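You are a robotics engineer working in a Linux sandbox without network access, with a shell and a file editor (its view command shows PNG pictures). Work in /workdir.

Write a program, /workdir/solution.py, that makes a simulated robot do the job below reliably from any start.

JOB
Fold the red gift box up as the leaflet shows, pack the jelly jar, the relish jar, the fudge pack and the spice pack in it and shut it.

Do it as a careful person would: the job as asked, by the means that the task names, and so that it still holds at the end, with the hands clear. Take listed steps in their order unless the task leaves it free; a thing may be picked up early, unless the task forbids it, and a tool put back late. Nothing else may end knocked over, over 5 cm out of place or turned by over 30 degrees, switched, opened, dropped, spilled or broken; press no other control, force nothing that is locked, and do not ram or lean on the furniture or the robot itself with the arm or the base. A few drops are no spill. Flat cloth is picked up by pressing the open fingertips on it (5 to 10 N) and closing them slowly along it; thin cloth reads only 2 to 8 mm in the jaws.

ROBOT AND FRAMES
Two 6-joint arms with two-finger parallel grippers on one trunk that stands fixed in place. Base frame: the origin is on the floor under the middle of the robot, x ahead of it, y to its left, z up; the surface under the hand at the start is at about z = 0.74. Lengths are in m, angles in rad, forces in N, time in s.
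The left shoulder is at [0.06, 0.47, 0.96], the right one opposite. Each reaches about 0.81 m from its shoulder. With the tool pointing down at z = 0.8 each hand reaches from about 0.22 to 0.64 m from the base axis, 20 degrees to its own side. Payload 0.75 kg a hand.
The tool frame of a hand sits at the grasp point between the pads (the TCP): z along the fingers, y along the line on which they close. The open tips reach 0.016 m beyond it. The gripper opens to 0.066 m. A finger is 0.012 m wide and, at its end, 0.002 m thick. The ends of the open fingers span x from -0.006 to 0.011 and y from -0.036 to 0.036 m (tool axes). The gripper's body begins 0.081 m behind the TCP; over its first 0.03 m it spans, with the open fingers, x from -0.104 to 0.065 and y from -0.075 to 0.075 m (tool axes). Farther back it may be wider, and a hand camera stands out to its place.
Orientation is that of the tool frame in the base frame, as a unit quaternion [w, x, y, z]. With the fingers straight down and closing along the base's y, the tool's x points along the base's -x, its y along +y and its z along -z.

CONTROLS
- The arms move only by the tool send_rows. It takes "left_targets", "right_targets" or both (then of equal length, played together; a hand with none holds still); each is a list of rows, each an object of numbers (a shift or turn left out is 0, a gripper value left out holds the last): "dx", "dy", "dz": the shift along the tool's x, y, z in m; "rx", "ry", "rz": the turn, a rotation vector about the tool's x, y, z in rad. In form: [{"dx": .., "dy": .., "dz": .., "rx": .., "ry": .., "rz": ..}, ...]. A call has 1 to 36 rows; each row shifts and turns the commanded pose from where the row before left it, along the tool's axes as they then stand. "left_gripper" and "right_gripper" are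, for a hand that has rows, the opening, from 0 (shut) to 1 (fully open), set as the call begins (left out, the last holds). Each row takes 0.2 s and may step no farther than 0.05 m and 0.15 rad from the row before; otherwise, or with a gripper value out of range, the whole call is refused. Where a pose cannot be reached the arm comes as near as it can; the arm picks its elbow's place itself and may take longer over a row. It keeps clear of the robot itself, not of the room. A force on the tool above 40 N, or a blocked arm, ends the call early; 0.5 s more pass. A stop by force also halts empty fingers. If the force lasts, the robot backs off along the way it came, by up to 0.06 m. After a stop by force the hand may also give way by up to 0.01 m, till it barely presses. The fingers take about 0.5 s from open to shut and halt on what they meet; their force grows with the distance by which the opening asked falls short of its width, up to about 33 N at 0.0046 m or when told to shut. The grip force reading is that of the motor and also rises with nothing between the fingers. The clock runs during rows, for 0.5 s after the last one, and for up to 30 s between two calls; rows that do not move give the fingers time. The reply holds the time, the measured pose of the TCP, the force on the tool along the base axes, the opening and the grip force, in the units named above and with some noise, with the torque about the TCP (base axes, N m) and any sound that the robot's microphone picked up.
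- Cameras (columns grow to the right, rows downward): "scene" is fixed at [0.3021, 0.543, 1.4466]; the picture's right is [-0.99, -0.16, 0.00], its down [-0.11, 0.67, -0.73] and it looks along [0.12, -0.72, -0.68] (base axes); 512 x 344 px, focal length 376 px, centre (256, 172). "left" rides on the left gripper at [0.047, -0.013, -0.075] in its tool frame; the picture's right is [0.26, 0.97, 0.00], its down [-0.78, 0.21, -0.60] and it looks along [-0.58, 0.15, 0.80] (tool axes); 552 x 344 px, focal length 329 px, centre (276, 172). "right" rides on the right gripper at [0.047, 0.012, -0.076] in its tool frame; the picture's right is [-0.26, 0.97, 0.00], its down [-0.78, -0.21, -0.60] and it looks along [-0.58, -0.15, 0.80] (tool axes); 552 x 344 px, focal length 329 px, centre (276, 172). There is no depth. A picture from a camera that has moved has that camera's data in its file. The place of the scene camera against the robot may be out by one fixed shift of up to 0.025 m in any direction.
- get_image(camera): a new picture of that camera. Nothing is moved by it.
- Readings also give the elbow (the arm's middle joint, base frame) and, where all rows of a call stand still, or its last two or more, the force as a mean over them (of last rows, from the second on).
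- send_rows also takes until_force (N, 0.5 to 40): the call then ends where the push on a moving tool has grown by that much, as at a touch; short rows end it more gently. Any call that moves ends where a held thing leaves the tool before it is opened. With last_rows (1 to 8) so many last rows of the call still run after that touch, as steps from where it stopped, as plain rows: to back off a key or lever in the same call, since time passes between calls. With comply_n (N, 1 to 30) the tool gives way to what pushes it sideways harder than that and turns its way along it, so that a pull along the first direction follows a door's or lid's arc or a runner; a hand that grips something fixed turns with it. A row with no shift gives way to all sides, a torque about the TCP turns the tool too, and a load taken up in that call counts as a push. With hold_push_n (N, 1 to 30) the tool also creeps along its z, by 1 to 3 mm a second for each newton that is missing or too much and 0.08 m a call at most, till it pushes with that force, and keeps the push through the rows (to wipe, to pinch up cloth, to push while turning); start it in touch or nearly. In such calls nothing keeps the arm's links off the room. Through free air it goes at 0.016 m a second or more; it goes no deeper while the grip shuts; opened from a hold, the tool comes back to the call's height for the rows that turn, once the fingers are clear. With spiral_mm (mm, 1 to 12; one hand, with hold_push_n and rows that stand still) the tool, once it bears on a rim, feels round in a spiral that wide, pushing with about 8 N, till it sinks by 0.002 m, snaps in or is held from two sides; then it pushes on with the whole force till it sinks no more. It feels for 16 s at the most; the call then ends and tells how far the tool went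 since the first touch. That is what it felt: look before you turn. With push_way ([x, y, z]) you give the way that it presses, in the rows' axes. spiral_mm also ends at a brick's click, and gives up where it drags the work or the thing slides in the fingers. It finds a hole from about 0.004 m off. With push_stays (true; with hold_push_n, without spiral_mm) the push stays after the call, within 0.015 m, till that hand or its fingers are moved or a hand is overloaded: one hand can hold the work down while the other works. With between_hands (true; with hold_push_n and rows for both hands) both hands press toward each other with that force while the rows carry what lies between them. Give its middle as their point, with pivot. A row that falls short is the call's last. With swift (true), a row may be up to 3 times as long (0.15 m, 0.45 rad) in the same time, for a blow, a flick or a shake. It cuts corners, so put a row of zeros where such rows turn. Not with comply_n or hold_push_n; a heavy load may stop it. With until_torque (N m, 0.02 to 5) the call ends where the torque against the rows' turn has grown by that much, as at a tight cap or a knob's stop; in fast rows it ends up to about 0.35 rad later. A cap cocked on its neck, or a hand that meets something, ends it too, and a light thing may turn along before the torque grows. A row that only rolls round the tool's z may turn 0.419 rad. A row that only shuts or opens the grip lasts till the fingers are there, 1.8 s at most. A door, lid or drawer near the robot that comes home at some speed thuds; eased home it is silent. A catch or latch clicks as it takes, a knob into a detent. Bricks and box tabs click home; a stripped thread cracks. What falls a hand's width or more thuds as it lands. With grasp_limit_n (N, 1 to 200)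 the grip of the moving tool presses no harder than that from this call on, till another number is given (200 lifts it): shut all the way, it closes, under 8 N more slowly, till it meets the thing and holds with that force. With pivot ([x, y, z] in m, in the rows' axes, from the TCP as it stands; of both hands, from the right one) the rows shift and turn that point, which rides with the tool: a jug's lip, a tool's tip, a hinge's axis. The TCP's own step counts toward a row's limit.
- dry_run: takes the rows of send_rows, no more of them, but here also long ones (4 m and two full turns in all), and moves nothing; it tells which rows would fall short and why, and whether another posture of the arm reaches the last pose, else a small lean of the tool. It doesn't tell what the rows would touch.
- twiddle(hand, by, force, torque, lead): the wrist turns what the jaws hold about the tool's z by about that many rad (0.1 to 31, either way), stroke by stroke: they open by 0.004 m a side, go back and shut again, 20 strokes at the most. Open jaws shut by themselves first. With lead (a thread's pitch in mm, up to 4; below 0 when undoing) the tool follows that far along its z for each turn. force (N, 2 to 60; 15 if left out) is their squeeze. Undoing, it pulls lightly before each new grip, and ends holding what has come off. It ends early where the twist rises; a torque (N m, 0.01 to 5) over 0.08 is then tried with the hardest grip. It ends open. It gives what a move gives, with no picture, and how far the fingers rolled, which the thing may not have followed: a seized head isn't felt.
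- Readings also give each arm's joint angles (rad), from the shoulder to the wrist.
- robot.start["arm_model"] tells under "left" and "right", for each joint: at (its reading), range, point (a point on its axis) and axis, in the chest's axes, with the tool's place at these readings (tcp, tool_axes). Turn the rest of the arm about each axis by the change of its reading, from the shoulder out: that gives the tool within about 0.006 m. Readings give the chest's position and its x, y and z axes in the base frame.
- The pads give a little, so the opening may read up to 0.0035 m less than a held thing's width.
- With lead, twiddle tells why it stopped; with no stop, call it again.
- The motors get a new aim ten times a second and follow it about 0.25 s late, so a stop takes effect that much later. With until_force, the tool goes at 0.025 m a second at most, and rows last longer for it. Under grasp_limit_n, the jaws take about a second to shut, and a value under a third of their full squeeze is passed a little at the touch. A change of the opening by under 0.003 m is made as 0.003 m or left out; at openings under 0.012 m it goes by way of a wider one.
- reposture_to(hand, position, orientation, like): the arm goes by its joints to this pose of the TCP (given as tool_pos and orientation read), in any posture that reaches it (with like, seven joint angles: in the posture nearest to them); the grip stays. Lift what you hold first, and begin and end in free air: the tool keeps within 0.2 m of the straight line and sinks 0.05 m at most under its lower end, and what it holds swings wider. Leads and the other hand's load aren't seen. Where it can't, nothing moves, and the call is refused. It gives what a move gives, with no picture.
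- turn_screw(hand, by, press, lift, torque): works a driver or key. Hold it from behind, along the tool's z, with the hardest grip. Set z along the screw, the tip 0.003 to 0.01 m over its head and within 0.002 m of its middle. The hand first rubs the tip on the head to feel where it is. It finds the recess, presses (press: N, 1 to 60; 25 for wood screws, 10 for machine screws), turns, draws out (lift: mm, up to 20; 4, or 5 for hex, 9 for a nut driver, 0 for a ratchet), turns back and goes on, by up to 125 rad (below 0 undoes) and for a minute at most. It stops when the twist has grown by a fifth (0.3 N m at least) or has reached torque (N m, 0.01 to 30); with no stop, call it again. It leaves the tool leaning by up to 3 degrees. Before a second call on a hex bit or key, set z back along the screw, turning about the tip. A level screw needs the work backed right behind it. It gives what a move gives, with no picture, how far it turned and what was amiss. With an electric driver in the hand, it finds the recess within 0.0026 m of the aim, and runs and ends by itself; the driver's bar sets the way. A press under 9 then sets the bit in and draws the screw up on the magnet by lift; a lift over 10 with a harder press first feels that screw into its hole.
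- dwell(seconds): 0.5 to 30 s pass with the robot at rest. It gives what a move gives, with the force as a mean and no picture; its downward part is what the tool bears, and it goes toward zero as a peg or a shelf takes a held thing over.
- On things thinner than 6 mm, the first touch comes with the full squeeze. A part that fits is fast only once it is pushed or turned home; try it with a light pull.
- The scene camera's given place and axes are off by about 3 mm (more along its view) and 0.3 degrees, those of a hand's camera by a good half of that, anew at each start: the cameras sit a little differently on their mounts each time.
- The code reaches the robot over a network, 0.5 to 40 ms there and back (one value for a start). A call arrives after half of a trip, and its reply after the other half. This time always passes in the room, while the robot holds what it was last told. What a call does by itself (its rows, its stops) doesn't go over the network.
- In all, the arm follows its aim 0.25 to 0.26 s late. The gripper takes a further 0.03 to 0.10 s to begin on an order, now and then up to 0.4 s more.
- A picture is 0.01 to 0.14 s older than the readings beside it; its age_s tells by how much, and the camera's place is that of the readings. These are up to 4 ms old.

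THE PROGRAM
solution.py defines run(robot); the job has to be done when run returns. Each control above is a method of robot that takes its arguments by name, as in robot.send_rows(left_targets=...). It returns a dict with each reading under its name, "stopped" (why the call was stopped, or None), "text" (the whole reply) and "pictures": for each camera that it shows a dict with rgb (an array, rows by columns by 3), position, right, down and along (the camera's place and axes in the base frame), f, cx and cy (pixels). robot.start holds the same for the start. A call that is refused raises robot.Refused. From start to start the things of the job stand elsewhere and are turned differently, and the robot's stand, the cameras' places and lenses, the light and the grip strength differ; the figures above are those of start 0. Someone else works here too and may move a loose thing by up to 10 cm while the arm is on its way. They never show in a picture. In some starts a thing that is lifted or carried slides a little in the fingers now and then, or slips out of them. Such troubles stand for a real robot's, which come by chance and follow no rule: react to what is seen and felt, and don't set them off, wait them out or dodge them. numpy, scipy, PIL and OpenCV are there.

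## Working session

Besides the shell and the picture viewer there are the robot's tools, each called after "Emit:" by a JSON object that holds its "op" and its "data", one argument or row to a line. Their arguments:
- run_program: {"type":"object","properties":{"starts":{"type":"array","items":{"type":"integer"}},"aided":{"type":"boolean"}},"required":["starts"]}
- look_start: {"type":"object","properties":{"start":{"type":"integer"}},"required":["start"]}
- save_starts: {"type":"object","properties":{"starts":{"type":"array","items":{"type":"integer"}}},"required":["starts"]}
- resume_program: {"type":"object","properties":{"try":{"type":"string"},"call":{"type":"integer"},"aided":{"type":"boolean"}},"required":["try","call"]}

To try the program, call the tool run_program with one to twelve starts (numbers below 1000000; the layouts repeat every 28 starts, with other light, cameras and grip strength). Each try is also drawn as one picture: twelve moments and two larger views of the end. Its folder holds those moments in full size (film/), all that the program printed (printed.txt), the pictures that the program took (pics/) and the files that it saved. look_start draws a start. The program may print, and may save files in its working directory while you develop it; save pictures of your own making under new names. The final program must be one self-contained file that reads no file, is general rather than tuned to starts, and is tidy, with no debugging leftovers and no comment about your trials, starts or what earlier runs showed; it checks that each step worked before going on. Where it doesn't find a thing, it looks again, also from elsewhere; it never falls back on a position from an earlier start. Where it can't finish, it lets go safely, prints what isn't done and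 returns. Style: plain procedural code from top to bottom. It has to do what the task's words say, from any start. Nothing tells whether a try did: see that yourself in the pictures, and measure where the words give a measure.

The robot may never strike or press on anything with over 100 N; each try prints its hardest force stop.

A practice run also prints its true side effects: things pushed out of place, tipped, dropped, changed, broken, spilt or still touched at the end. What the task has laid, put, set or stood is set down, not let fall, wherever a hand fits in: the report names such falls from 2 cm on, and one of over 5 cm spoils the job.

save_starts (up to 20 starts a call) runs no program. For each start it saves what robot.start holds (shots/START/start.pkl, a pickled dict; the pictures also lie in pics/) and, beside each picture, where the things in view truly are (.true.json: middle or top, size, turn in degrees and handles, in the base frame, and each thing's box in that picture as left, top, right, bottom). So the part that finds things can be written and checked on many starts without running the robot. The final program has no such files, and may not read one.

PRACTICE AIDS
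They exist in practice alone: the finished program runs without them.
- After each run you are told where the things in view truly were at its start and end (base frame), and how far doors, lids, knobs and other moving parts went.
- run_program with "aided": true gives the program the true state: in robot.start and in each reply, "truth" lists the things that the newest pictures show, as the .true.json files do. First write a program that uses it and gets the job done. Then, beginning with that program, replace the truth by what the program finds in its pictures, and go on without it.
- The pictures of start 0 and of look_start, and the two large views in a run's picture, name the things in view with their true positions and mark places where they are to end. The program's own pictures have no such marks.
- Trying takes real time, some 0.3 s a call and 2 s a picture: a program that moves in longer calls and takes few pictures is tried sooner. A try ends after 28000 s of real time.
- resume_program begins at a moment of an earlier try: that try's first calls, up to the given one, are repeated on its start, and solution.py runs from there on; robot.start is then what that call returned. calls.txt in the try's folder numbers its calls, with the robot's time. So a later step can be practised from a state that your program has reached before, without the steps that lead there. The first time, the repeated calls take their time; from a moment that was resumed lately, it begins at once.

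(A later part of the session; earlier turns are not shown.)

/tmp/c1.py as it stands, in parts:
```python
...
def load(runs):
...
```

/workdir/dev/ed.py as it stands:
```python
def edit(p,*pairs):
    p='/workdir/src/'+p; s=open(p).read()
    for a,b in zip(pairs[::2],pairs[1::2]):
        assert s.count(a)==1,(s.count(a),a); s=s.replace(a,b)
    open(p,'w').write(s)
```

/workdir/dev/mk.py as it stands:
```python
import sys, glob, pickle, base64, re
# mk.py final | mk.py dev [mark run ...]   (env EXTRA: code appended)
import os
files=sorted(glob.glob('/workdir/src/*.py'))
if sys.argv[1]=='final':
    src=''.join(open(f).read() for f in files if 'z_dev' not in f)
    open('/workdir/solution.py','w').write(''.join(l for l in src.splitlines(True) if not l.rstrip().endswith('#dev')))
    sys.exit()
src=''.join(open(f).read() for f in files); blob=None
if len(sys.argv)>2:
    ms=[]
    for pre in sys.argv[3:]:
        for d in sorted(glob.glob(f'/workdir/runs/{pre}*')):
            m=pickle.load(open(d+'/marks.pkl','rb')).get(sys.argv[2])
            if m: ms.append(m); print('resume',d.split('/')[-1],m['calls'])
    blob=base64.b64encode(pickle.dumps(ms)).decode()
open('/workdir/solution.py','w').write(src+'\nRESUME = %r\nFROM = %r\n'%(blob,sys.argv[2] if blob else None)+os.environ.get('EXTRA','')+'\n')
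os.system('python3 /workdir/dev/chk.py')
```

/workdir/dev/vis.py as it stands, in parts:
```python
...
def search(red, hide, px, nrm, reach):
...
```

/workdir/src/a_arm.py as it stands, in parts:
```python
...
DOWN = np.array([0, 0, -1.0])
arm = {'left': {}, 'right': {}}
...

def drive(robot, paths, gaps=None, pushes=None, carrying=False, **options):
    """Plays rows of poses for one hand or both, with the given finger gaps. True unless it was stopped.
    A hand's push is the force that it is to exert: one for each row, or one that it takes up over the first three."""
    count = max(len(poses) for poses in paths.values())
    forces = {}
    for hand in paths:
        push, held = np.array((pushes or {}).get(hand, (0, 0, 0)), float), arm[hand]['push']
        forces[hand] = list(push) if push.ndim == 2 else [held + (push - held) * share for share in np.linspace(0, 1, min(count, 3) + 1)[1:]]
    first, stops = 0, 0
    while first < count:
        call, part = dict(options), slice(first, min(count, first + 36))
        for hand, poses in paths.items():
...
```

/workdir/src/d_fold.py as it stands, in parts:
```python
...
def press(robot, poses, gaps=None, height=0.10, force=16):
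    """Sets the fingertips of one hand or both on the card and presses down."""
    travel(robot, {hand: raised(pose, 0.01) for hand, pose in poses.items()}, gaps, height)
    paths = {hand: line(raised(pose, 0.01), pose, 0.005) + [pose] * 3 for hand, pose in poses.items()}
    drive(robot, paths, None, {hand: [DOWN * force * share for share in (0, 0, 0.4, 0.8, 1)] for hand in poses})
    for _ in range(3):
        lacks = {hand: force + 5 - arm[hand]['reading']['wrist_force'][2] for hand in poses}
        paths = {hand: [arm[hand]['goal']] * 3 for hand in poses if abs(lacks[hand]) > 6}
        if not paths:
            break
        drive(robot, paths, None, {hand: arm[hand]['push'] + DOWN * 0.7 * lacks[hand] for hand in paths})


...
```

```bash
cd /workdir; sed -n 1,232p src/d_fold.py | grep -v "^$" | sed -n '1,22p;40,230p'
```

```text
# ---------------------------------------------------------------- basic moves
FLAT_PLACE, WORK_PLACE = np.array([0.28, 0.0, TABLE]), np.array([0.42, 0.0, TABLE])
SETTING = 12
def travel(robot, poses, gaps=None, height=0.10):
    """Takes one hand or both up, across and down to their poses, touching nothing."""
    def clear(pose):
        return raised(pose, max(0, TABLE + height - pose[0][2]))
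    low = {hand: through(hand, [clear(arm[hand]['goal'])], 0.025) for hand in poses if arm[hand]['goal'][0][2] < TABLE + height - 0.005}
    if low:
        drive(robot, low)
    if not drive(robot, {hand: swing(hand, clear(pose)) + line(clear(pose), pose, 0.025) + [pose] for hand, pose in poses.items()}, gaps):
        raise Stuck('a hand met something on its way')
    for hand in poses:
        anchor(hand)
def go_home(robot, hand, height=0.14):
    travel(robot, {hand: rest_pose(hand)}, {hand: FULL_GAP}, height)
def let_go(robot, hand, distance, opening=0.04):
    """Eases off, opens the fingers and draws back along them."""
    pose = arm[hand]['goal']
    move(robot, hand, [pose] * 2)
    move(robot, hand, [pose, pose, drawn_back(pose, distance)], opening, grasp_limit_n=200)
    anchor(hand)
    heading, distance = bearing(hand, point)
    return at_tip(point, yawed(heading) @ lean(hand, np.interp(distance, [0.42, 0.7], [5, 33]), 0))
def box_way(hand, vector):
    return box['axes'] @ (np.array(vector) * [1, SIDE[hand], 1])
def box_yaw():
    return np.degrees(turn_between(np.eye(3), box['axes'])[2])
def on_blank(hand):
    """The pose that presses on the flat back wall or, where that is too far off, on the side flap."""
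    point = box['origin'] + box_way(hand, [0.11, 0.095, CARD])
    return fingertips_on(hand, point if bearing(hand, point)[1] < 0.65 else box['origin'] + box_way(hand, [0.04, 0.19, CARD]))
def on_side_flap(hand):
    """The pose with both open fingertips on the hand's flat side flap."""
    return in_box(hand, (0.0, 0.185, CARD), lean(hand, 0, 22, 90))
def on_wall(hand):
    """The pose with both open fingertips on the top of the hand's side wall."""
    return in_box(hand, (-0.02, 0.097, 0.068), lean(hand, 0, 40, -90))
def drag(robot, place, flat):
    """Slides the box square to a place under the pressed fingertips of both hands."""
    start, yaw = box['origin'], box_yaw()
    count = int(np.ceil(max(np.linalg.norm(place - start) / 0.012, abs(yaw) / 3, 3)))
    paths, pushes = {}, {}
    for hand in HANDS:
        p, R = arm[hand]['goal']
        tip, paths[hand] = p + R @ TIP, []
        for share in np.arange(1, count + 1) / count:
            point = start + (place - start) * share + yawed(-share * yaw) @ (tip - start)
            paths[hand].append(fingertips_on(hand, point) if flat else at_tip(point, yawed(-share * yaw) @ R))
        pushes[hand] = arm[hand]['push'] + 4 * (point - tip) / max(np.linalg.norm(point - tip), 0.02)
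    if drive(robot, paths, None, pushes):
        box.update(origin=place, axes=np.eye(3))
    drive(robot, {hand: through(hand, [arm[hand]['goal']] * 2 + [raised(arm[hand]['goal'], 0.02)], 0.01) for hand in HANDS})
def square_up(robot, place, hold, leeway=1):
    """Brings the box to a place where both hands can work on it; `hold` gives the pose in which a hand presses on it."""
    for attempt in range(7):
        off = max(np.linalg.norm(box['origin'] - place) / 0.012, abs(box_yaw()) / 4)
        if off < max(leeway, 1 + attempt / 6):
            return
        aimed_at, flat = box['origin'], hold is on_blank
        press(robot, {hand: hold(hand) for hand in HANDS}, dict.fromkeys(HANDS, 0 if flat else 0.055), 0.12, 10)
        if measure([take_view(robot, 'scene')], ()) > 0.3 and np.linalg.norm(box['origin'] - aimed_at) < 0.012:
            drag(robot, place, flat)
        find_box(robot)
        say('  dragged')  #dev
    raise Stuck('the box does not slide to its place')
def arc(hinge, way, radius, angle):
    """A point of a flap that lay flat from its hinge in a direction (u, w), now folded up by an angle."""
    return np.array([*(np.array(hinge) + np.array(way) * radius * cos(angle)), CARD / 2 + radius * sin(angle)])
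def prise(robot, hand, hinge, way, length, R, angle, force):
    """Lifts a flat flap by pressing a fingertip against its edge, while the other hand holds the box."""
    def tip(radius, a):
        return in_box(hand, arc(hinge, way, radius, a) - [0, 0, CARD / 2], R, FULL_GAP / 2)
    def inward(a):
        return box_way(hand, arc(hinge, way, 0, a) - arc(hinge, way, 1, a))
    travel(robot, {hand: raised(tip(length + 0.008, 0), 0.012)}, {hand: FULL_GAP}, 0.07)
    look(robot, [hand])
    move(robot, hand, [tip(length + 0.008, 0)] * 2, step=0.006, push=DOWN * 4)
    move(robot, hand, [tip(length, 0)] * 3, step=0.003, push=DOWN * 6 + (force + 2) * inward(0))
    say('  butt', hand, 0.033)  #dev
    angles = np.linspace(4, angle, int(angle / 6) + 1)
    drive(robot, {hand: [tip(length - np.interp(a, [50, 85], [0, 0.008]), a) for a in angles]}, None,
          {hand: [force * np.interp(a, [30, 70], [1, 0]) * inward(a) for a in angles]})
    snap(robot, hand); say('  up', hand, 0.033)  #dev
    move(robot, hand, [tip(length + 0.004, angle * 0.65), tip(length + 0.022, angle * 0.45)], step=0.012)
    anchor(hand)
def pinch(robot, hand, pose):
    """Moves in and shuts the fingers on a panel. True if it is between them."""
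    move(robot, hand, [pose], step=0.015)
    move(robot, hand, [pose] * 3, 0, grasp_limit_n=200)
    say('  pinch', hand)  #dev
    return 0.0008 < gap(hand) < 0.006
def take_hold(robot, hand, grip, distance, opening, height):
    """Pinches a standing panel at the pose that a function gives, coming from a distance along the fingers."""
    for _ in range(3):
        travel(robot, {hand: drawn_back(grip(), distance)}, {hand: opening}, height)
        if pinch(robot, hand, grip()):
            return
        let_go(robot, hand, distance, opening)
        look(robot, [hand], 'front', 'back')
    raise Stuck(f'the {hand} hand gets no hold of the box')
# ---------------------------------------------------------------- the front and back walls
WAY = {'back': 1, 'front': -1}
# For each wall, rows of: its angle, its ear's angle and how far the box has slid ahead. The ear's angle keeps the wrist in its range.
BENDS = {'back': [(0, 48, 0), (30, 43, 0), (60, 28, 0.015), (90, 6, 0.07), (120, -16, 0.135), (146, -31, 0.14)],
         'front': [(0, 80, 0), (30, 76, 0), (60, 50, 0), (90, 12, 0), (120, -14, 0), (156, -34, 0)]}
def ear_grip(hand, end, wall, ear, ahead=0.0, inset=0.022):
    """The pose that holds the hand's ear of the front or back wall, with the creases at these angles and the box so far ahead."""
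    side, way, name = SIDE[hand], WAY[end], f'{hand} {end} ear'
    R, shift = placements(box['origin'] + [ahead, 0, 0], box['axes'], {end: wall, name: ear})[name][:2]
    return at_tip(R @ [way * 0.105, side * (0.095 + inset), CARD / 2] + shift, R @ axes_from([-way * sin(36), -side * cos(36), 0], [0, 0, way * side]))
def take_ear(robot, hand, end):
    """Lifts an ear of a flat wall and pinches it."""
    def along_ear(inset):
        p, R = ear_grip(hand, end, 0, box['angles'][name], inset=inset)
        return at_tip(p + R @ TIP, ear_grip(hand, end, 0, held_at)[1])
    other, name, held_at = OTHER[hand], f'{hand} {end} ear', BENDS[end][0][1]
    press(robot, {other: in_box(other, (WAY[end] * 0.085, 0.085, CARD), lean(other, 10, 20))}, {other: 0}, 0.12, 21)
    for _ in range(6):
        if box['angles'][name] < 35:
            prise(robot, hand, (WAY[end] * 0.09, 0.095), (0, 1), 0.0595, lean(hand, 0, 14), 100 if end == 'back' else 124, 10)
            box['angles'][name] = 48 if end == 'back' else 62
        before = along_ear(0.075)
        drive(robot, {hand: swing(hand, raised(before, 0.03)) + line(raised(before, 0.03), before, 0.015)}, {hand: 0.04})
        anchor(hand)
        if look(robot, [hand], name)[name] >= 35:
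            move(robot, hand, [along_ear(0.075), along_ear(0.04)], step=0.012)
            move(robot, hand, [ear_grip(hand, end, 0, held_at, inset=inset) for inset in (0.03, 0.022)], 0.016, step=0.005)
            if pinch(robot, hand, arm[hand]['goal']):
                return
            let_go(robot, hand, 0.06)
    raise Stuck(f'the {end} wall cannot be lifted')
def fold_wall(robot, hand, end):
    """Bends the front or back wall past upright by its ear, so that it springs back to about upright.
    The other hand goes along on its side flap, or the whole box might swing round instead."""
    def carried(wall):
        return raised(ear_grip(hand, end, wall, np.interp(wall, walls, ears), np.interp(wall, walls, aheads)), 0.002)
    other, (walls, ears, aheads) = OTHER[hand], np.array(BENDS[end]).T
    take_ear(robot, hand, end)
    press(robot, {other: in_box(other, (0, 0.205, CARD), lean(other, 0, 30, -90))}, {other: 0.04}, 0.08, 9)
    moving(lambda s: dict(box['angles'], **{end: walls[-1] * s}))  #dev
    bends = np.linspace(0, walls[-1], 49)[1:]
    along = [shifted(arm[other]['goal'], [ahead, 0, 0]) for ahead in np.interp(bends, walls, aheads)]
    drive(robot, {hand: [carried(wall) for wall in bends], other: along}, None, {other: arm[other]['push']})
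    box['origin'], aheads = box['origin'] + [aheads[-1], 0, 0], 0 * aheads
    wait(robot, SETTING)
    snap(robot, 'scene'); say('  held', hand)  #dev
    moving(lambda s: dict(box['angles'], **{end: walls[-1] + (90 - walls[-1]) * s}))  #dev
    move(robot, hand, [carried(wall) for wall in np.linspace(walls[-1], 90, 10)[1:]])
    box['angles'].update({end: 0.65 * walls[-1] - 14, f'{hand} {end} ear': 7})
    let_go(robot, hand, 0.06)
    if find_box(robot, end)[end] < 60:
        raise Stuck(f'the {end} wall does not stay up')
# ---------------------------------------------------------------- the ears
def front_grip(hand, angle=89):
    R, shift = box_panels(front=angle)['front'][:2]
    return at_tip(R @ [-0.102, SIDE[hand] * 0.047, CARD / 2] + shift, R @ axes_from([cos(30), -SIDE[hand] * sin(30), 0], [0, 0, -SIDE[hand]]))
def hold_front(robot, hand):
    """Pinches the front wall from above and presses it down, which holds the box for the other hand."""
    take_hold(robot, hand, lambda: front_grip(hand), 0.05, 0.04, 0.13)
    move(robot, hand, [arm[hand]['goal']] * 3, push=DOWN * 13)
```

```bash
cd /workdir; cat > /tmp/f1.py <<'E'
import pickle,numpy as np,sys,glob,re
np.set_printoptions(precision=1,suppress=True,linewidth=220)
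for d in sorted(glob.glob('runs/07[23]_*')):
    t=open(d+'/dev.txt').read()
    M={m['n']:m for m in pickle.load(open(d+'/moves.pkl','rb'))}
    helds=[int(x) for x in re.findall(r'^(\d+) \d+s +held',t,re.M)][:2]
    pins=[int(x) for x in re.findall(r'^(\d+) \d+s +pinch',t,re.M)]
    s=d[5:]
    for h,hand in zip(helds,('right','left')):
        p=max(x for x in pins if x<h)
        s+=' || '+' '.join('%.0f/%.0f'%(M[n]['r'][hand+'_wrist_force'][2],np.linalg.norm(M[n]['r'][hand+'_wrist_force'])) for n in range(p+1,h) if n in M)
    print(s)
M={m['n']:m for m in pickle.load(open('runs/073_start64/moves.pkl','rb'))}
print(M[130].keys())
for n in range(127,135):
    if n in M:
        m=M[n]; print(n,np.array(m['r']['right_tool_pos'])*1000,m['r']['right_wrist_force'],m['cmd']['right'][0]*1000,m['goal']['right'][0]*1000,m['way']['right'],m.get('push',{}).get('right'))
E
python3 /tmp/f1.py
```

```text
072_start13 || -8/8 6/9 32/34 -4/5 19/19 23/29 25/31 23/26 || -7/7 5/10 19/19 19/19 19/19 19/19
072_start18 || -8/8 6/9 25/25 2/5 22/23 3/3 21/27 17/22 14/17 || -7/7 6/11 19/20 20/20 18/19 18/19
072_start23 || -8/8 5/8 16/17 23/28 21/27 19/23 || -8/9 5/6 16/16 16/16 15/15 15/15
072_start25 || -8/8 6/9 22/22 0/3 24/24 -0/1 20/27 20/26 17/21 || -9/9 4/9 22/22 2/8 21/22 6/8 3/4 2/4 2/2
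072_start34 || -7/7 6/8 18/19 23/29 20/26 18/22 || -8/8 4/11 20/21 2/8 21/21 5/5 3/3 3/3 3/4
072_start36 || -8/8 7/10 18/19 22/28 23/29 21/25 || -10/10 7/11 13/13 14/14 12/13 14/14
072_start38 || -7/7 5/8 15/15 21/27 22/28 20/24 || -7/7 4/9 21/21 2/7 26/26 1/2 -1/2 1/1 0/1
072_start40 || -8/8 5/8 18/18 25/30 22/28 21/24 || -8/8 6/10 16/16 16/16 15/15 15/15
072_start52 || -8/8 5/7 18/18 24/31 23/30 22/26 || -7/7 5/8 23/24 1/7 22/22 6/8 3/4 3/4 2/3
072_start7 || -6/6 6/9 25/26 1/4 17/17 26/32 26/33 23/28 || -8/8 4/10 18/19 17/18 17/17 17/18
073_start40 || -8/8 6/8 21/21 3/5 22/23 2/3 18/23 19/24 16/20 || -7/7 5/8 20/20 17/18 17/17 17/17
073_start56 || -8/8 6/9 16/16 18/24 21/27 19/22 || -7/7 6/11 16/16 16/16 16/16 16/16
073_start57 || -8/8 5/9 18/19 19/25 20/26 18/22 || -8/8 6/11 17/17 16/16 15/15 16/16
073_start58 || -8/8 6/8 15/15 21/27 19/25 20/23 || -9/9 5/10 20/22 3/8 24/24 5/7 1/2 1/1 1/2
073_start59 || -7/7 6/8 11/11 20/25 22/27 21/24 || -9/9 3/4 20/21 4/9 19/20 19/19 20/20 20/20
073_start60 || -8/8 5/8 22/23 -3/4 19/20 27/33 28/34 27/31 || -9/9 6/9 20/21 20/21 19/19 20/21
073_start61 || -8/8 4/6 23/24 1/6 19/19 10/10 0/3
073_start62 || -6/7 5/8 19/21 24/30 -1/5 0/3 || -8/8 5/9 15/16 16/16 15/16 17/17
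073_start63 || -8/8 5/8 19/20 25/31 26/32 24/28 || -8/8 4/8 17/17 16/16 15/15 16/16
073_start64 || -7/7 6/10 23/24 -3/4 19/19 1/1 0/2
dict_keys(['n', 'r', 'cmd', 'goal', 'way', 'off'])
127 [374.6 -94.1 758.4] [0.9, 1.3, 22.8] [ 359.3 -109.4  728.1] [368.6 -81.6 758.5] [-1.   1.   0.   1.  -0.9  1.  -1. ] None
128 [374.2 -93.2 818.9] [-0.5, -0.1, -7.2] [377.3 -89.5 826.1] [368.6 -81.6 820. ] [-1. -1.  0. -1. -1.  1.  1.] None
129 [ 281.7 -203.8  768.7] [-5.2, -4.6, 6.5] [ 282.8 -205.1  764. ] [ 275.9 -202.5  765. ] [-1.  1.  0. -1.  1. -1. -1.] None
130 [ 282.1 -203.6  760.3] [-3.2, -5.3, 23.2] [ 275.4 -212.3  747.3] [ 275.9 -202.5  755. ] [-1.   1.   0.   1.  -0.6 -1.  -1. ] None
131 [ 282.3 -204.   761. ] [-2.0, -0.8, -3.1] [ 285.5 -202.4  761.3] [ 275.9 -202.5  755. ] [-1. -1.  0. -1.  1.  1. -1.] None
132 [ 282.8 -204.4  760.2] [-4.0, 1.0, 18.7] [ 273.4 -214.7  744.5] [ 275.9 -202.5  755. ] [-1.  1.  0.  1. -1. -1. -1.] None
133 [ 282.7 -203.9  760.4] [-1.0, -0.4, 0.8] [ 384.9 -213.7  742.4] [ 388.1 -202.5  755. ] [-1.  1.  0. -1. -1.  1.  1.] None
134 [ 282.7 -203.9  760.9] [-1.6, 0.0, 0.1] [ 282.7 -203.9  760.4] [ 277.1 -202.   758.1] [0. 0. 0. 0. 0. 0. 0.] None
```

```bash
cd /workdir; cp -r src old/src14; python3 - <<'E'
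exec(open('/workdir/dev/ed.py').read())
edit('d_fold.py','''        lacks = {hand: force + 5 - arm[hand]['reading']['wrist_force'][2] for hand in poses}
''','''        lacks = {hand: force + 6 * arm[hand]['way'][1] - arm[hand]['reading']['wrist_force'][2] for hand in poses}
''',
'''    """Sets the fingertips of one hand or both on the card and presses down."""''','''    """Sets the fingertips of one hand or both on the card and presses down. The shoulder's friction shows in the reading."""''',
'''{other: 0.04}, 0.08, 9)''','''{other: 0.04}, 0.08, 6)''',
'''other: along}, None, {other: arm[other]['push']})''','''other: along}, None, {other: arm[other]['push']}, easing=True)''')
edit('a_arm.py','''def drive(robot, paths, gaps=None, pushes=None, carrying=False, **options):''','''def drive(robot, paths, gaps=None, pushes=None, carrying=False, easing=False, **options):''',
'''or one that it takes up over the first three."""''','''or one that it takes up over the first three.
    It goes on where card has merely slid off a finger and, when easing, with less push after any stop."""''',
'''        card_slid_off = re.search(r'row (\\d+).*left the tool', reply['stopped'] or '')
        if card_slid_off and not carrying and stops < 3:
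            first, stops = first + int(card_slid_off[1]) - 1, stops + 1
''','''        row = re.search(r'row (\\d+)' + ('' if easing else '.*left the tool'), reply['stopped'] or '')
        if row and not carrying and stops < 3:
            first, stops = first + int(row[1]) - 1, stops + 1
            forces = {hand: [force - 4 * easing * force.any() * DOWN for force in forces[hand]] for hand in paths}
''')
E
grep -n "press(robot" src/*.py | cut -c1-170; sed -n '/^def fold_ears/,$p' src/d_fold.py | grep -v "^$"
```

```text
src/d_fold.py:34:def press(robot, poses, gaps=None, height=0.10, force=16):
src/d_fold.py:107:        press(robot, {hand: hold(hand) for hand in HANDS}, dict.fromkeys(HANDS, 0 if flat else 0.055), 0.12, 10)
src/d_fold.py:180:    press(robot, {other: in_box(other, (WAY[end] * 0.085, 0.085, CARD), lean(other, 10, 20))}, {other: 0}, 0.12, 21)
src/d_fold.py:204:    press(robot, {other: in_box(other, (0, 0.205, CARD), lean(other, 0, 30, -90))}, {other: 0.04}, 0.08, 6)
src/d_fold.py:384:    press(robot, {hand: in_box(hand, (-0.03, 0.094, 0.068), lean(hand, 0, 0, -90))}, {hand: 0.04}, 0.10, 14)
src/f_lid.py:36:    press(robot, {hand: on_wall(hand)}, {hand: 0.05}, 0.12, 14)
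def fold_ears(robot, hand):
    """Folds in both ears on the hand's side, while the other hand holds the box."""
    hold_front(robot, OTHER[hand])
    look(robot, [hand])
    ends = ['back', 'front']
    for _ in range(3):
        for end in ends:
            fold_ear(robot, hand, end)
        travel(robot, {hand: in_box(hand, (-0.01, 0.17, 0.13), lean(hand, 0, 10, 90))}, {hand: FULL_GAP}, 0.13)
        angles = look(robot, [hand], hand + ' back ear', hand + ' front ear')
        ends = [end for end in ('back', 'front') if angles[f'{hand} {end} ear'] < 55]
        if not ends:
            return
    raise Stuck(f'the {hand} ears do not stay in')
# ---------------------------------------------------------------- the side walls
def back_grip(hand, angle):
    R, shift = box_panels(back=angle)['back'][:2]
    return at_tip(R @ [0.141, SIDE[hand] * 0.068, CARD / 2] + shift, R @ axes_from([-sin(18), -SIDE[hand] * cos(18), 0], [0, 0, -SIDE[hand]]))
def lean_back_wall(robot, hand, angle):
    move(robot, hand, [arm[hand]['goal']] * 2 + [back_grip(hand, a) for a in np.linspace(box['angles']['back'], angle, 4)], push=DOWN * 9)
    box['angles']['back'] = angle
def hold_back(robot, hand):
    """Pinches the lid's lower corner from the side and presses it down. The lid leans out a little, for the side flap to pass its wing."""
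    take_hold(robot, hand, lambda: back_grip(hand, box['angles']['back']), 0.10, 0.05, 0.13)
    lean_back_wall(robot, hand, 87)
def astride(hand, w, z, tilt, opening=FULL_GAP):
    """The pose with the fingers closing across the side wall and the outer fingertip at (w, z)."""
    ahead = np.interp(tilt, [30, 50], [14, 4])
    return in_box(hand, (-0.026, w, z), turn([0, np.radians(-ahead), 0]) @ lean(hand, 0, tilt), opening / 2)
def lift_side(robot, hand):
    """Lifts the side flap's edge far enough for a finger to get under it."""
    for u in (-0.04, -0.03, -0.045, -0.035, -0.04):
        prise(robot, hand, (u, 0.1667), (0, 1), 0.0668, lean(hand, 0, 14), 60, 9)
        box['angles'].update({hand + ' top': 3, hand + ' inner': 7})
        look(robot, [hand], hand + ' inner')
        if face(hand + ' inner', box_panels())[:, 2].max() > TABLE + 0.011:
            return
    raise Stuck(f'the {hand} side flap cannot be lifted')
def push_outer(robot, hand):
    """Slides the lower finger under the lifted flap and pushes the outer wall upright, from where it springs half back."""
    def under(radius, angle, tilt):
        return astride(hand, 0.0998 + radius * cos(angle), radius * sin(angle), tilt)
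    travel(robot, {hand: astride(hand, 0.262, 0.006, 55)}, {hand: FULL_GAP}, 0.06)
    move(robot, hand, [astride(hand, 0.21, 0.005, 55), under(0.085, 4, 55)], step=0.012)
    move(robot, hand, [under(*point) for point in ((0.07, 11, 55), (0.056, 26, 55), (0.052, 45, 48), (0.05, 68, 38), (0.048, 87, 30))],
         step=0.01, push=box_way(hand, [0, -2, 0]))
    wait(robot, SETTING / 2)
    snap(robot, 'scene'); say('  up', hand, 0.033)  #dev
    move(robot, hand, [under(0.05, 68, 38), under(0.055, 38, 52), astride(hand, 0.20, 0.022, 55), astride(hand, 0.245, 0.022, 55)], step=0.015)
    anchor(hand)
    box['angles'].update({hand + ' outer': 30, hand + ' top': 0, hand + ' inner': 5})
def raise_side(robot, hand):
    for _ in range(3):
        lift_side(robot, hand)
        push_outer(robot, hand)
        if look(robot, [hand], hand + ' outer', hand + ' inner')[hand + ' outer'] > 15:
            return
    raise Stuck(f'the {hand} side wall cannot be raised')
def roll_side(robot, hand):
    """Folds the inner wall over with the upper finger while the lower one takes the outer wall. The finger strokes
    toward the free edge as it folds, which draws the narrow top of the wall over too."""
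    def over(outer, inner, radius, tilt, opening):
        top = outer + 0.3 * (inner - outer)
        w = 0.0983 + 0.0649 * cos(outer) + 0.0068 * cos(top) + radius * cos(inner) + CARD / 2 * sin(inner)
        z = CARD / 2 + 0.0649 * sin(outer) + 0.0068 * sin(top) + radius * sin(inner) - CARD / 2 * cos(inner)
        return astride(hand, w + opening * cos(tilt), z - opening * sin(tilt), tilt, opening)
    nudging = box_way(hand, [0, -1, 0])
    move(robot, hand, [over(26, 32, 0.088, 50, FULL_GAP), over(20, 26, 0.082, 46, FULL_GAP), over(21, 30, 0.06, 46, FULL_GAP)], FULL_GAP, 0.015)
    say('  under', hand, -0.033)  #dev
    for stage in ([(26, 38, 0.056, 46), (42, 58, 0.056, 45), (60, 80, 0.055, 42), (72, 98, 0.049, 38)],
                  [(80, 118, 0.042, 35), (85, 138, 0.039, 35)], [(87, 160, 0.042, 32), (88, 182, 0.046, 30)]):
        move(robot, hand, [over(*point, FULL_GAP) for point in stage], step=0.008, push=nudging)
        snap(robot, 'scene'); say('  over', hand, -0.033)  #dev
    for inner, radius, tilt, opening in ((202, 0.049, 20, 0.054), (225, 0.052, 8, 0.042), (248, 0.053, 0, 0.026)):
        free = move(robot, hand, [over(88, inner, radius, tilt, opening)], opening, step=0.008, push=nudging)
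        snap(robot, 'scene'); say('  down %d' % inner, hand, -opening / 2)  #dev
        if not free or arm[hand]['reading']['wrist_force'][2] > 22:
            raise Stuck(f'the {hand} inner wall is caught on its way down')
def lock_side(robot, hand):
    """Pinches the folded side wall and rocks the hand, which works the inner wall down stroke by stroke until its tabs
    click home. The hand keeps its hold of the wall."""
    def rocked(angle, z=0.024):
        return in_box(hand, (-0.017, 0.0953, z), turn([SIDE[hand] * np.radians(angle), 0, 0]) @ turn([0, np.radians(-19), 0]) @ lean(hand, 0, 0))
    sounds.clear()
    move(robot, hand, [rocked(2, 0.02)] * 3, 0.026)
    for stroke in range(12):
        move(robot, hand, [rocked(-7)] * 4, 0, push=arm[hand]['push'], grasp_limit_n=200)
        say('  pinched', hand)  #dev
        if gap(hand) > 0.012:
            move(robot, hand, [rocked(3)] * 3, 0.022)
            continue
        move(robot, hand, [rocked(angle) for angle in [-7, -7, -4, -1, 2, 4, 6, 7, 8] + [9 + stroke % 4 * 0.7] * 4], push=DOWN * 15)
        say('  slid', hand)  #dev
        if 'click' in sounds:
            break
        if stroke % 3 < 2:
            move(robot, hand, [rocked(angle) for angle in (7, 7, 6, 2, -2, -5)], 0, push=DOWN * 7, grasp_limit_n=8)
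        else:
            move(robot, hand, [rocked(angle) for angle in (5, -6, -6)], 0.0125)
    if 'click' not in sounds:
        raise Stuck(f'the tabs of the {hand} wall do not click home')
    move(robot, hand, [rocked(5), rocked(0), rocked(0, 0.02)], 0.0125)
    move(robot, hand, [rocked(0, 0.02)] * 5, 0, push=[DOWN * force for force in (0, 0, 0, 6, 12)], grasp_limit_n=200)
    box['angles'].update({hand + ' outer': 90, hand + ' top': 80, hand + ' inner': 100}, back=91)
def seat_side(robot, hand):
    """Presses on the top of a locked side wall, which sinks its tabs to their full depth."""
    press(robot, {hand: in_box(hand, (-0.03, 0.094, 0.068), lean(hand, 0, 0, -90))}, {hand: 0.04}, 0.10, 14)
    say('  seated', hand); out('      top', TRUTH.get(hand + ' top', {}).get('now'))  #dev
    move(robot, hand, [arm[hand]['goal']] * 2 + [raised(arm[hand]['goal'], 0.02)], step=0.01)
    go_home(robot, hand)
def fold_tray(robot):
    """Steps 2 to 5 of the leaflet."""
    find_box(robot)
    square_up(robot, FLAT_PLACE, on_blank)
    mark('flat')  #dev
    fold_wall(robot, 'left', 'back')
    mark('back')  #dev
    square_up(robot, WORK_PLACE, on_side_flap, 1.7)
    mark('work')  #dev
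    fold_wall(robot, 'right', 'front')
    square_up(robot, WORK_PLACE, on_side_flap)
    mark('front')  #dev
    fold_ears(robot, 'left')
    let_go(robot, 'right', 0.06)
    find_box(robot)
    mark('lears')  #dev
    fold_ears(robot, 'right')
    mark('rears')  #dev
    raise_side(robot, 'right')
    mark('router')  #dev
    move(robot, 'left', [front_grip('left', 95)] * 12, push=DOWN * 9)
    box['angles']['front'] = 88
    let_go(robot, 'left', 0.06)
    snap(robot, 'scene', 'left'); say('  let go', 'left')  #dev
    go_home(robot, 'left')
    look(robot, HANDS, 'back')
    hold_back(robot, 'left')
    look(robot, ['right'])
    mark('held')  #dev
    roll_side(robot, 'right')
    lean_back_wall(robot, 'left', 93)
    mark('rolled')  #dev
    lock_side(robot, 'right')
    mark('right')  #dev
    let_go(robot, 'left', 0.11)
    go_home(robot, 'left')
    look(robot, ['left'])
    raise_side(robot, 'left')
    mark('louter')  #dev
    roll_side(robot, 'left')
    lock_side(robot, 'left')
    for hand in HANDS:
        let_go(robot, hand, 0.085)
    box['angles']['front'] = 89
    angles = find_box(robot, 'left outer', 'right outer')
    if min(angles['left outer'], angles['right outer']) < 80:
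        raise Stuck('a side wall has come open again')
    for hand in HANDS:
        seat_side(robot, hand)
```

```bash
cd /workdir; python3 dev/mk.py dev; grep -h BAD runs/073_*/dev.txt | cut -c1-130; for r in runs/073_*; do echo $r $(awk '/== step3/{f=1} f' $r/dev.txt | grep -E "over" | sed -E 's/.*over \[ *([0-9. -]+)\].*\] (.*)\| ([0-9]+ [0-9-]+).*/\2 \3;/'); done
```

```text
dups []
unused []
   BAD 213 find_box share 0.82 err [-2.3 -1.4  0. ] *front+78 lfe+9
   BAD 105 look share 0.86 err [-0.1 -0.4  0.2] *lbe-15
   BAD 156 find_box share 0.91 err [-0.5 -0.5  0.1] *front+83 lfe+7
   BAD 174 find_box share 0.88 err [-0.3 -0.3 -0.5] *front+89 lfe+11
   BAD 197 look share 0.87 err [0.3 4.3 0.4] *lfe+0 *lbe+5
   BAD 169 find_box share 0.80 err [-1.3 -2.7  0.6] *front+89 lfe+9
   BAD 312 look share 0.84 err [ 0.3 -1.8  0.5] *lo-47 *li+1
   BAD 216 find_box share 0.85 err [-1.9 -1.9  0.2] *front+84 lfe+9
   BAD 492 look share 0.83 err [1.8 2.9 0.3] lbe+6 lt-8 li+9 rt-8 ri+8 *rw+17
   BAD 168 find_box share 0.85 err [ 0.1 -0.1 -0.1] *front+95 lfe+11
   BAD 506 find_box share 0.95 err [2.9 2.1 0.1] *lid+16 *tuck+1 lt-9 li+9 rt-7 ri+7
   BAD 124 find_box share 0.84 err [-1.3 -0.2  0.3] *back-26
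   BAD 179 look share 0.81 err [ 1.  -0.8  0.9] *rfe-14
   BAD 188 look share 0.82 err [ 1.  -0.7 -0. ] *rfe-17
   BAD 197 look share 0.79 err [ 1.1 -0.4  1. ] *rfe-14
   BAD 206 look share 0.80 err [ 1.1 -0.5  1. ] *rfe-15
   BAD 234 find_box share 0.80 err [-0.  -1.6  0.2] *front+89 lfe+10
   BAD 143 find_box share 0.79 err [-2.5  2.8  0.3] *back-35 lbe-14 lw+7
runs/073_start40 rw=155 415 4; lw=152 rw=93 411 1;
runs/073_start56 tuck=2 rw=158 422 5; lw=150 rw=94 422 4;
runs/073_start57 tuck=2 rw=150 420 -2; lw=149 rw=90 420 -3;
runs/073_start58 tuck=3 rw=155 428 3; tuck=2 lw=154 rw=92 426 1;
runs/073_start59 rw=155 429 5; lw=157 rw=92 428 3;
runs/073_start60 rw=155 430 2; lw=154 rw=93 429 -1;
runs/073_start61
runs/073_start62
runs/073_start63 tuck=2 rw=161 418 7; lw=151 rw=96 417 4;
runs/073_start64
```

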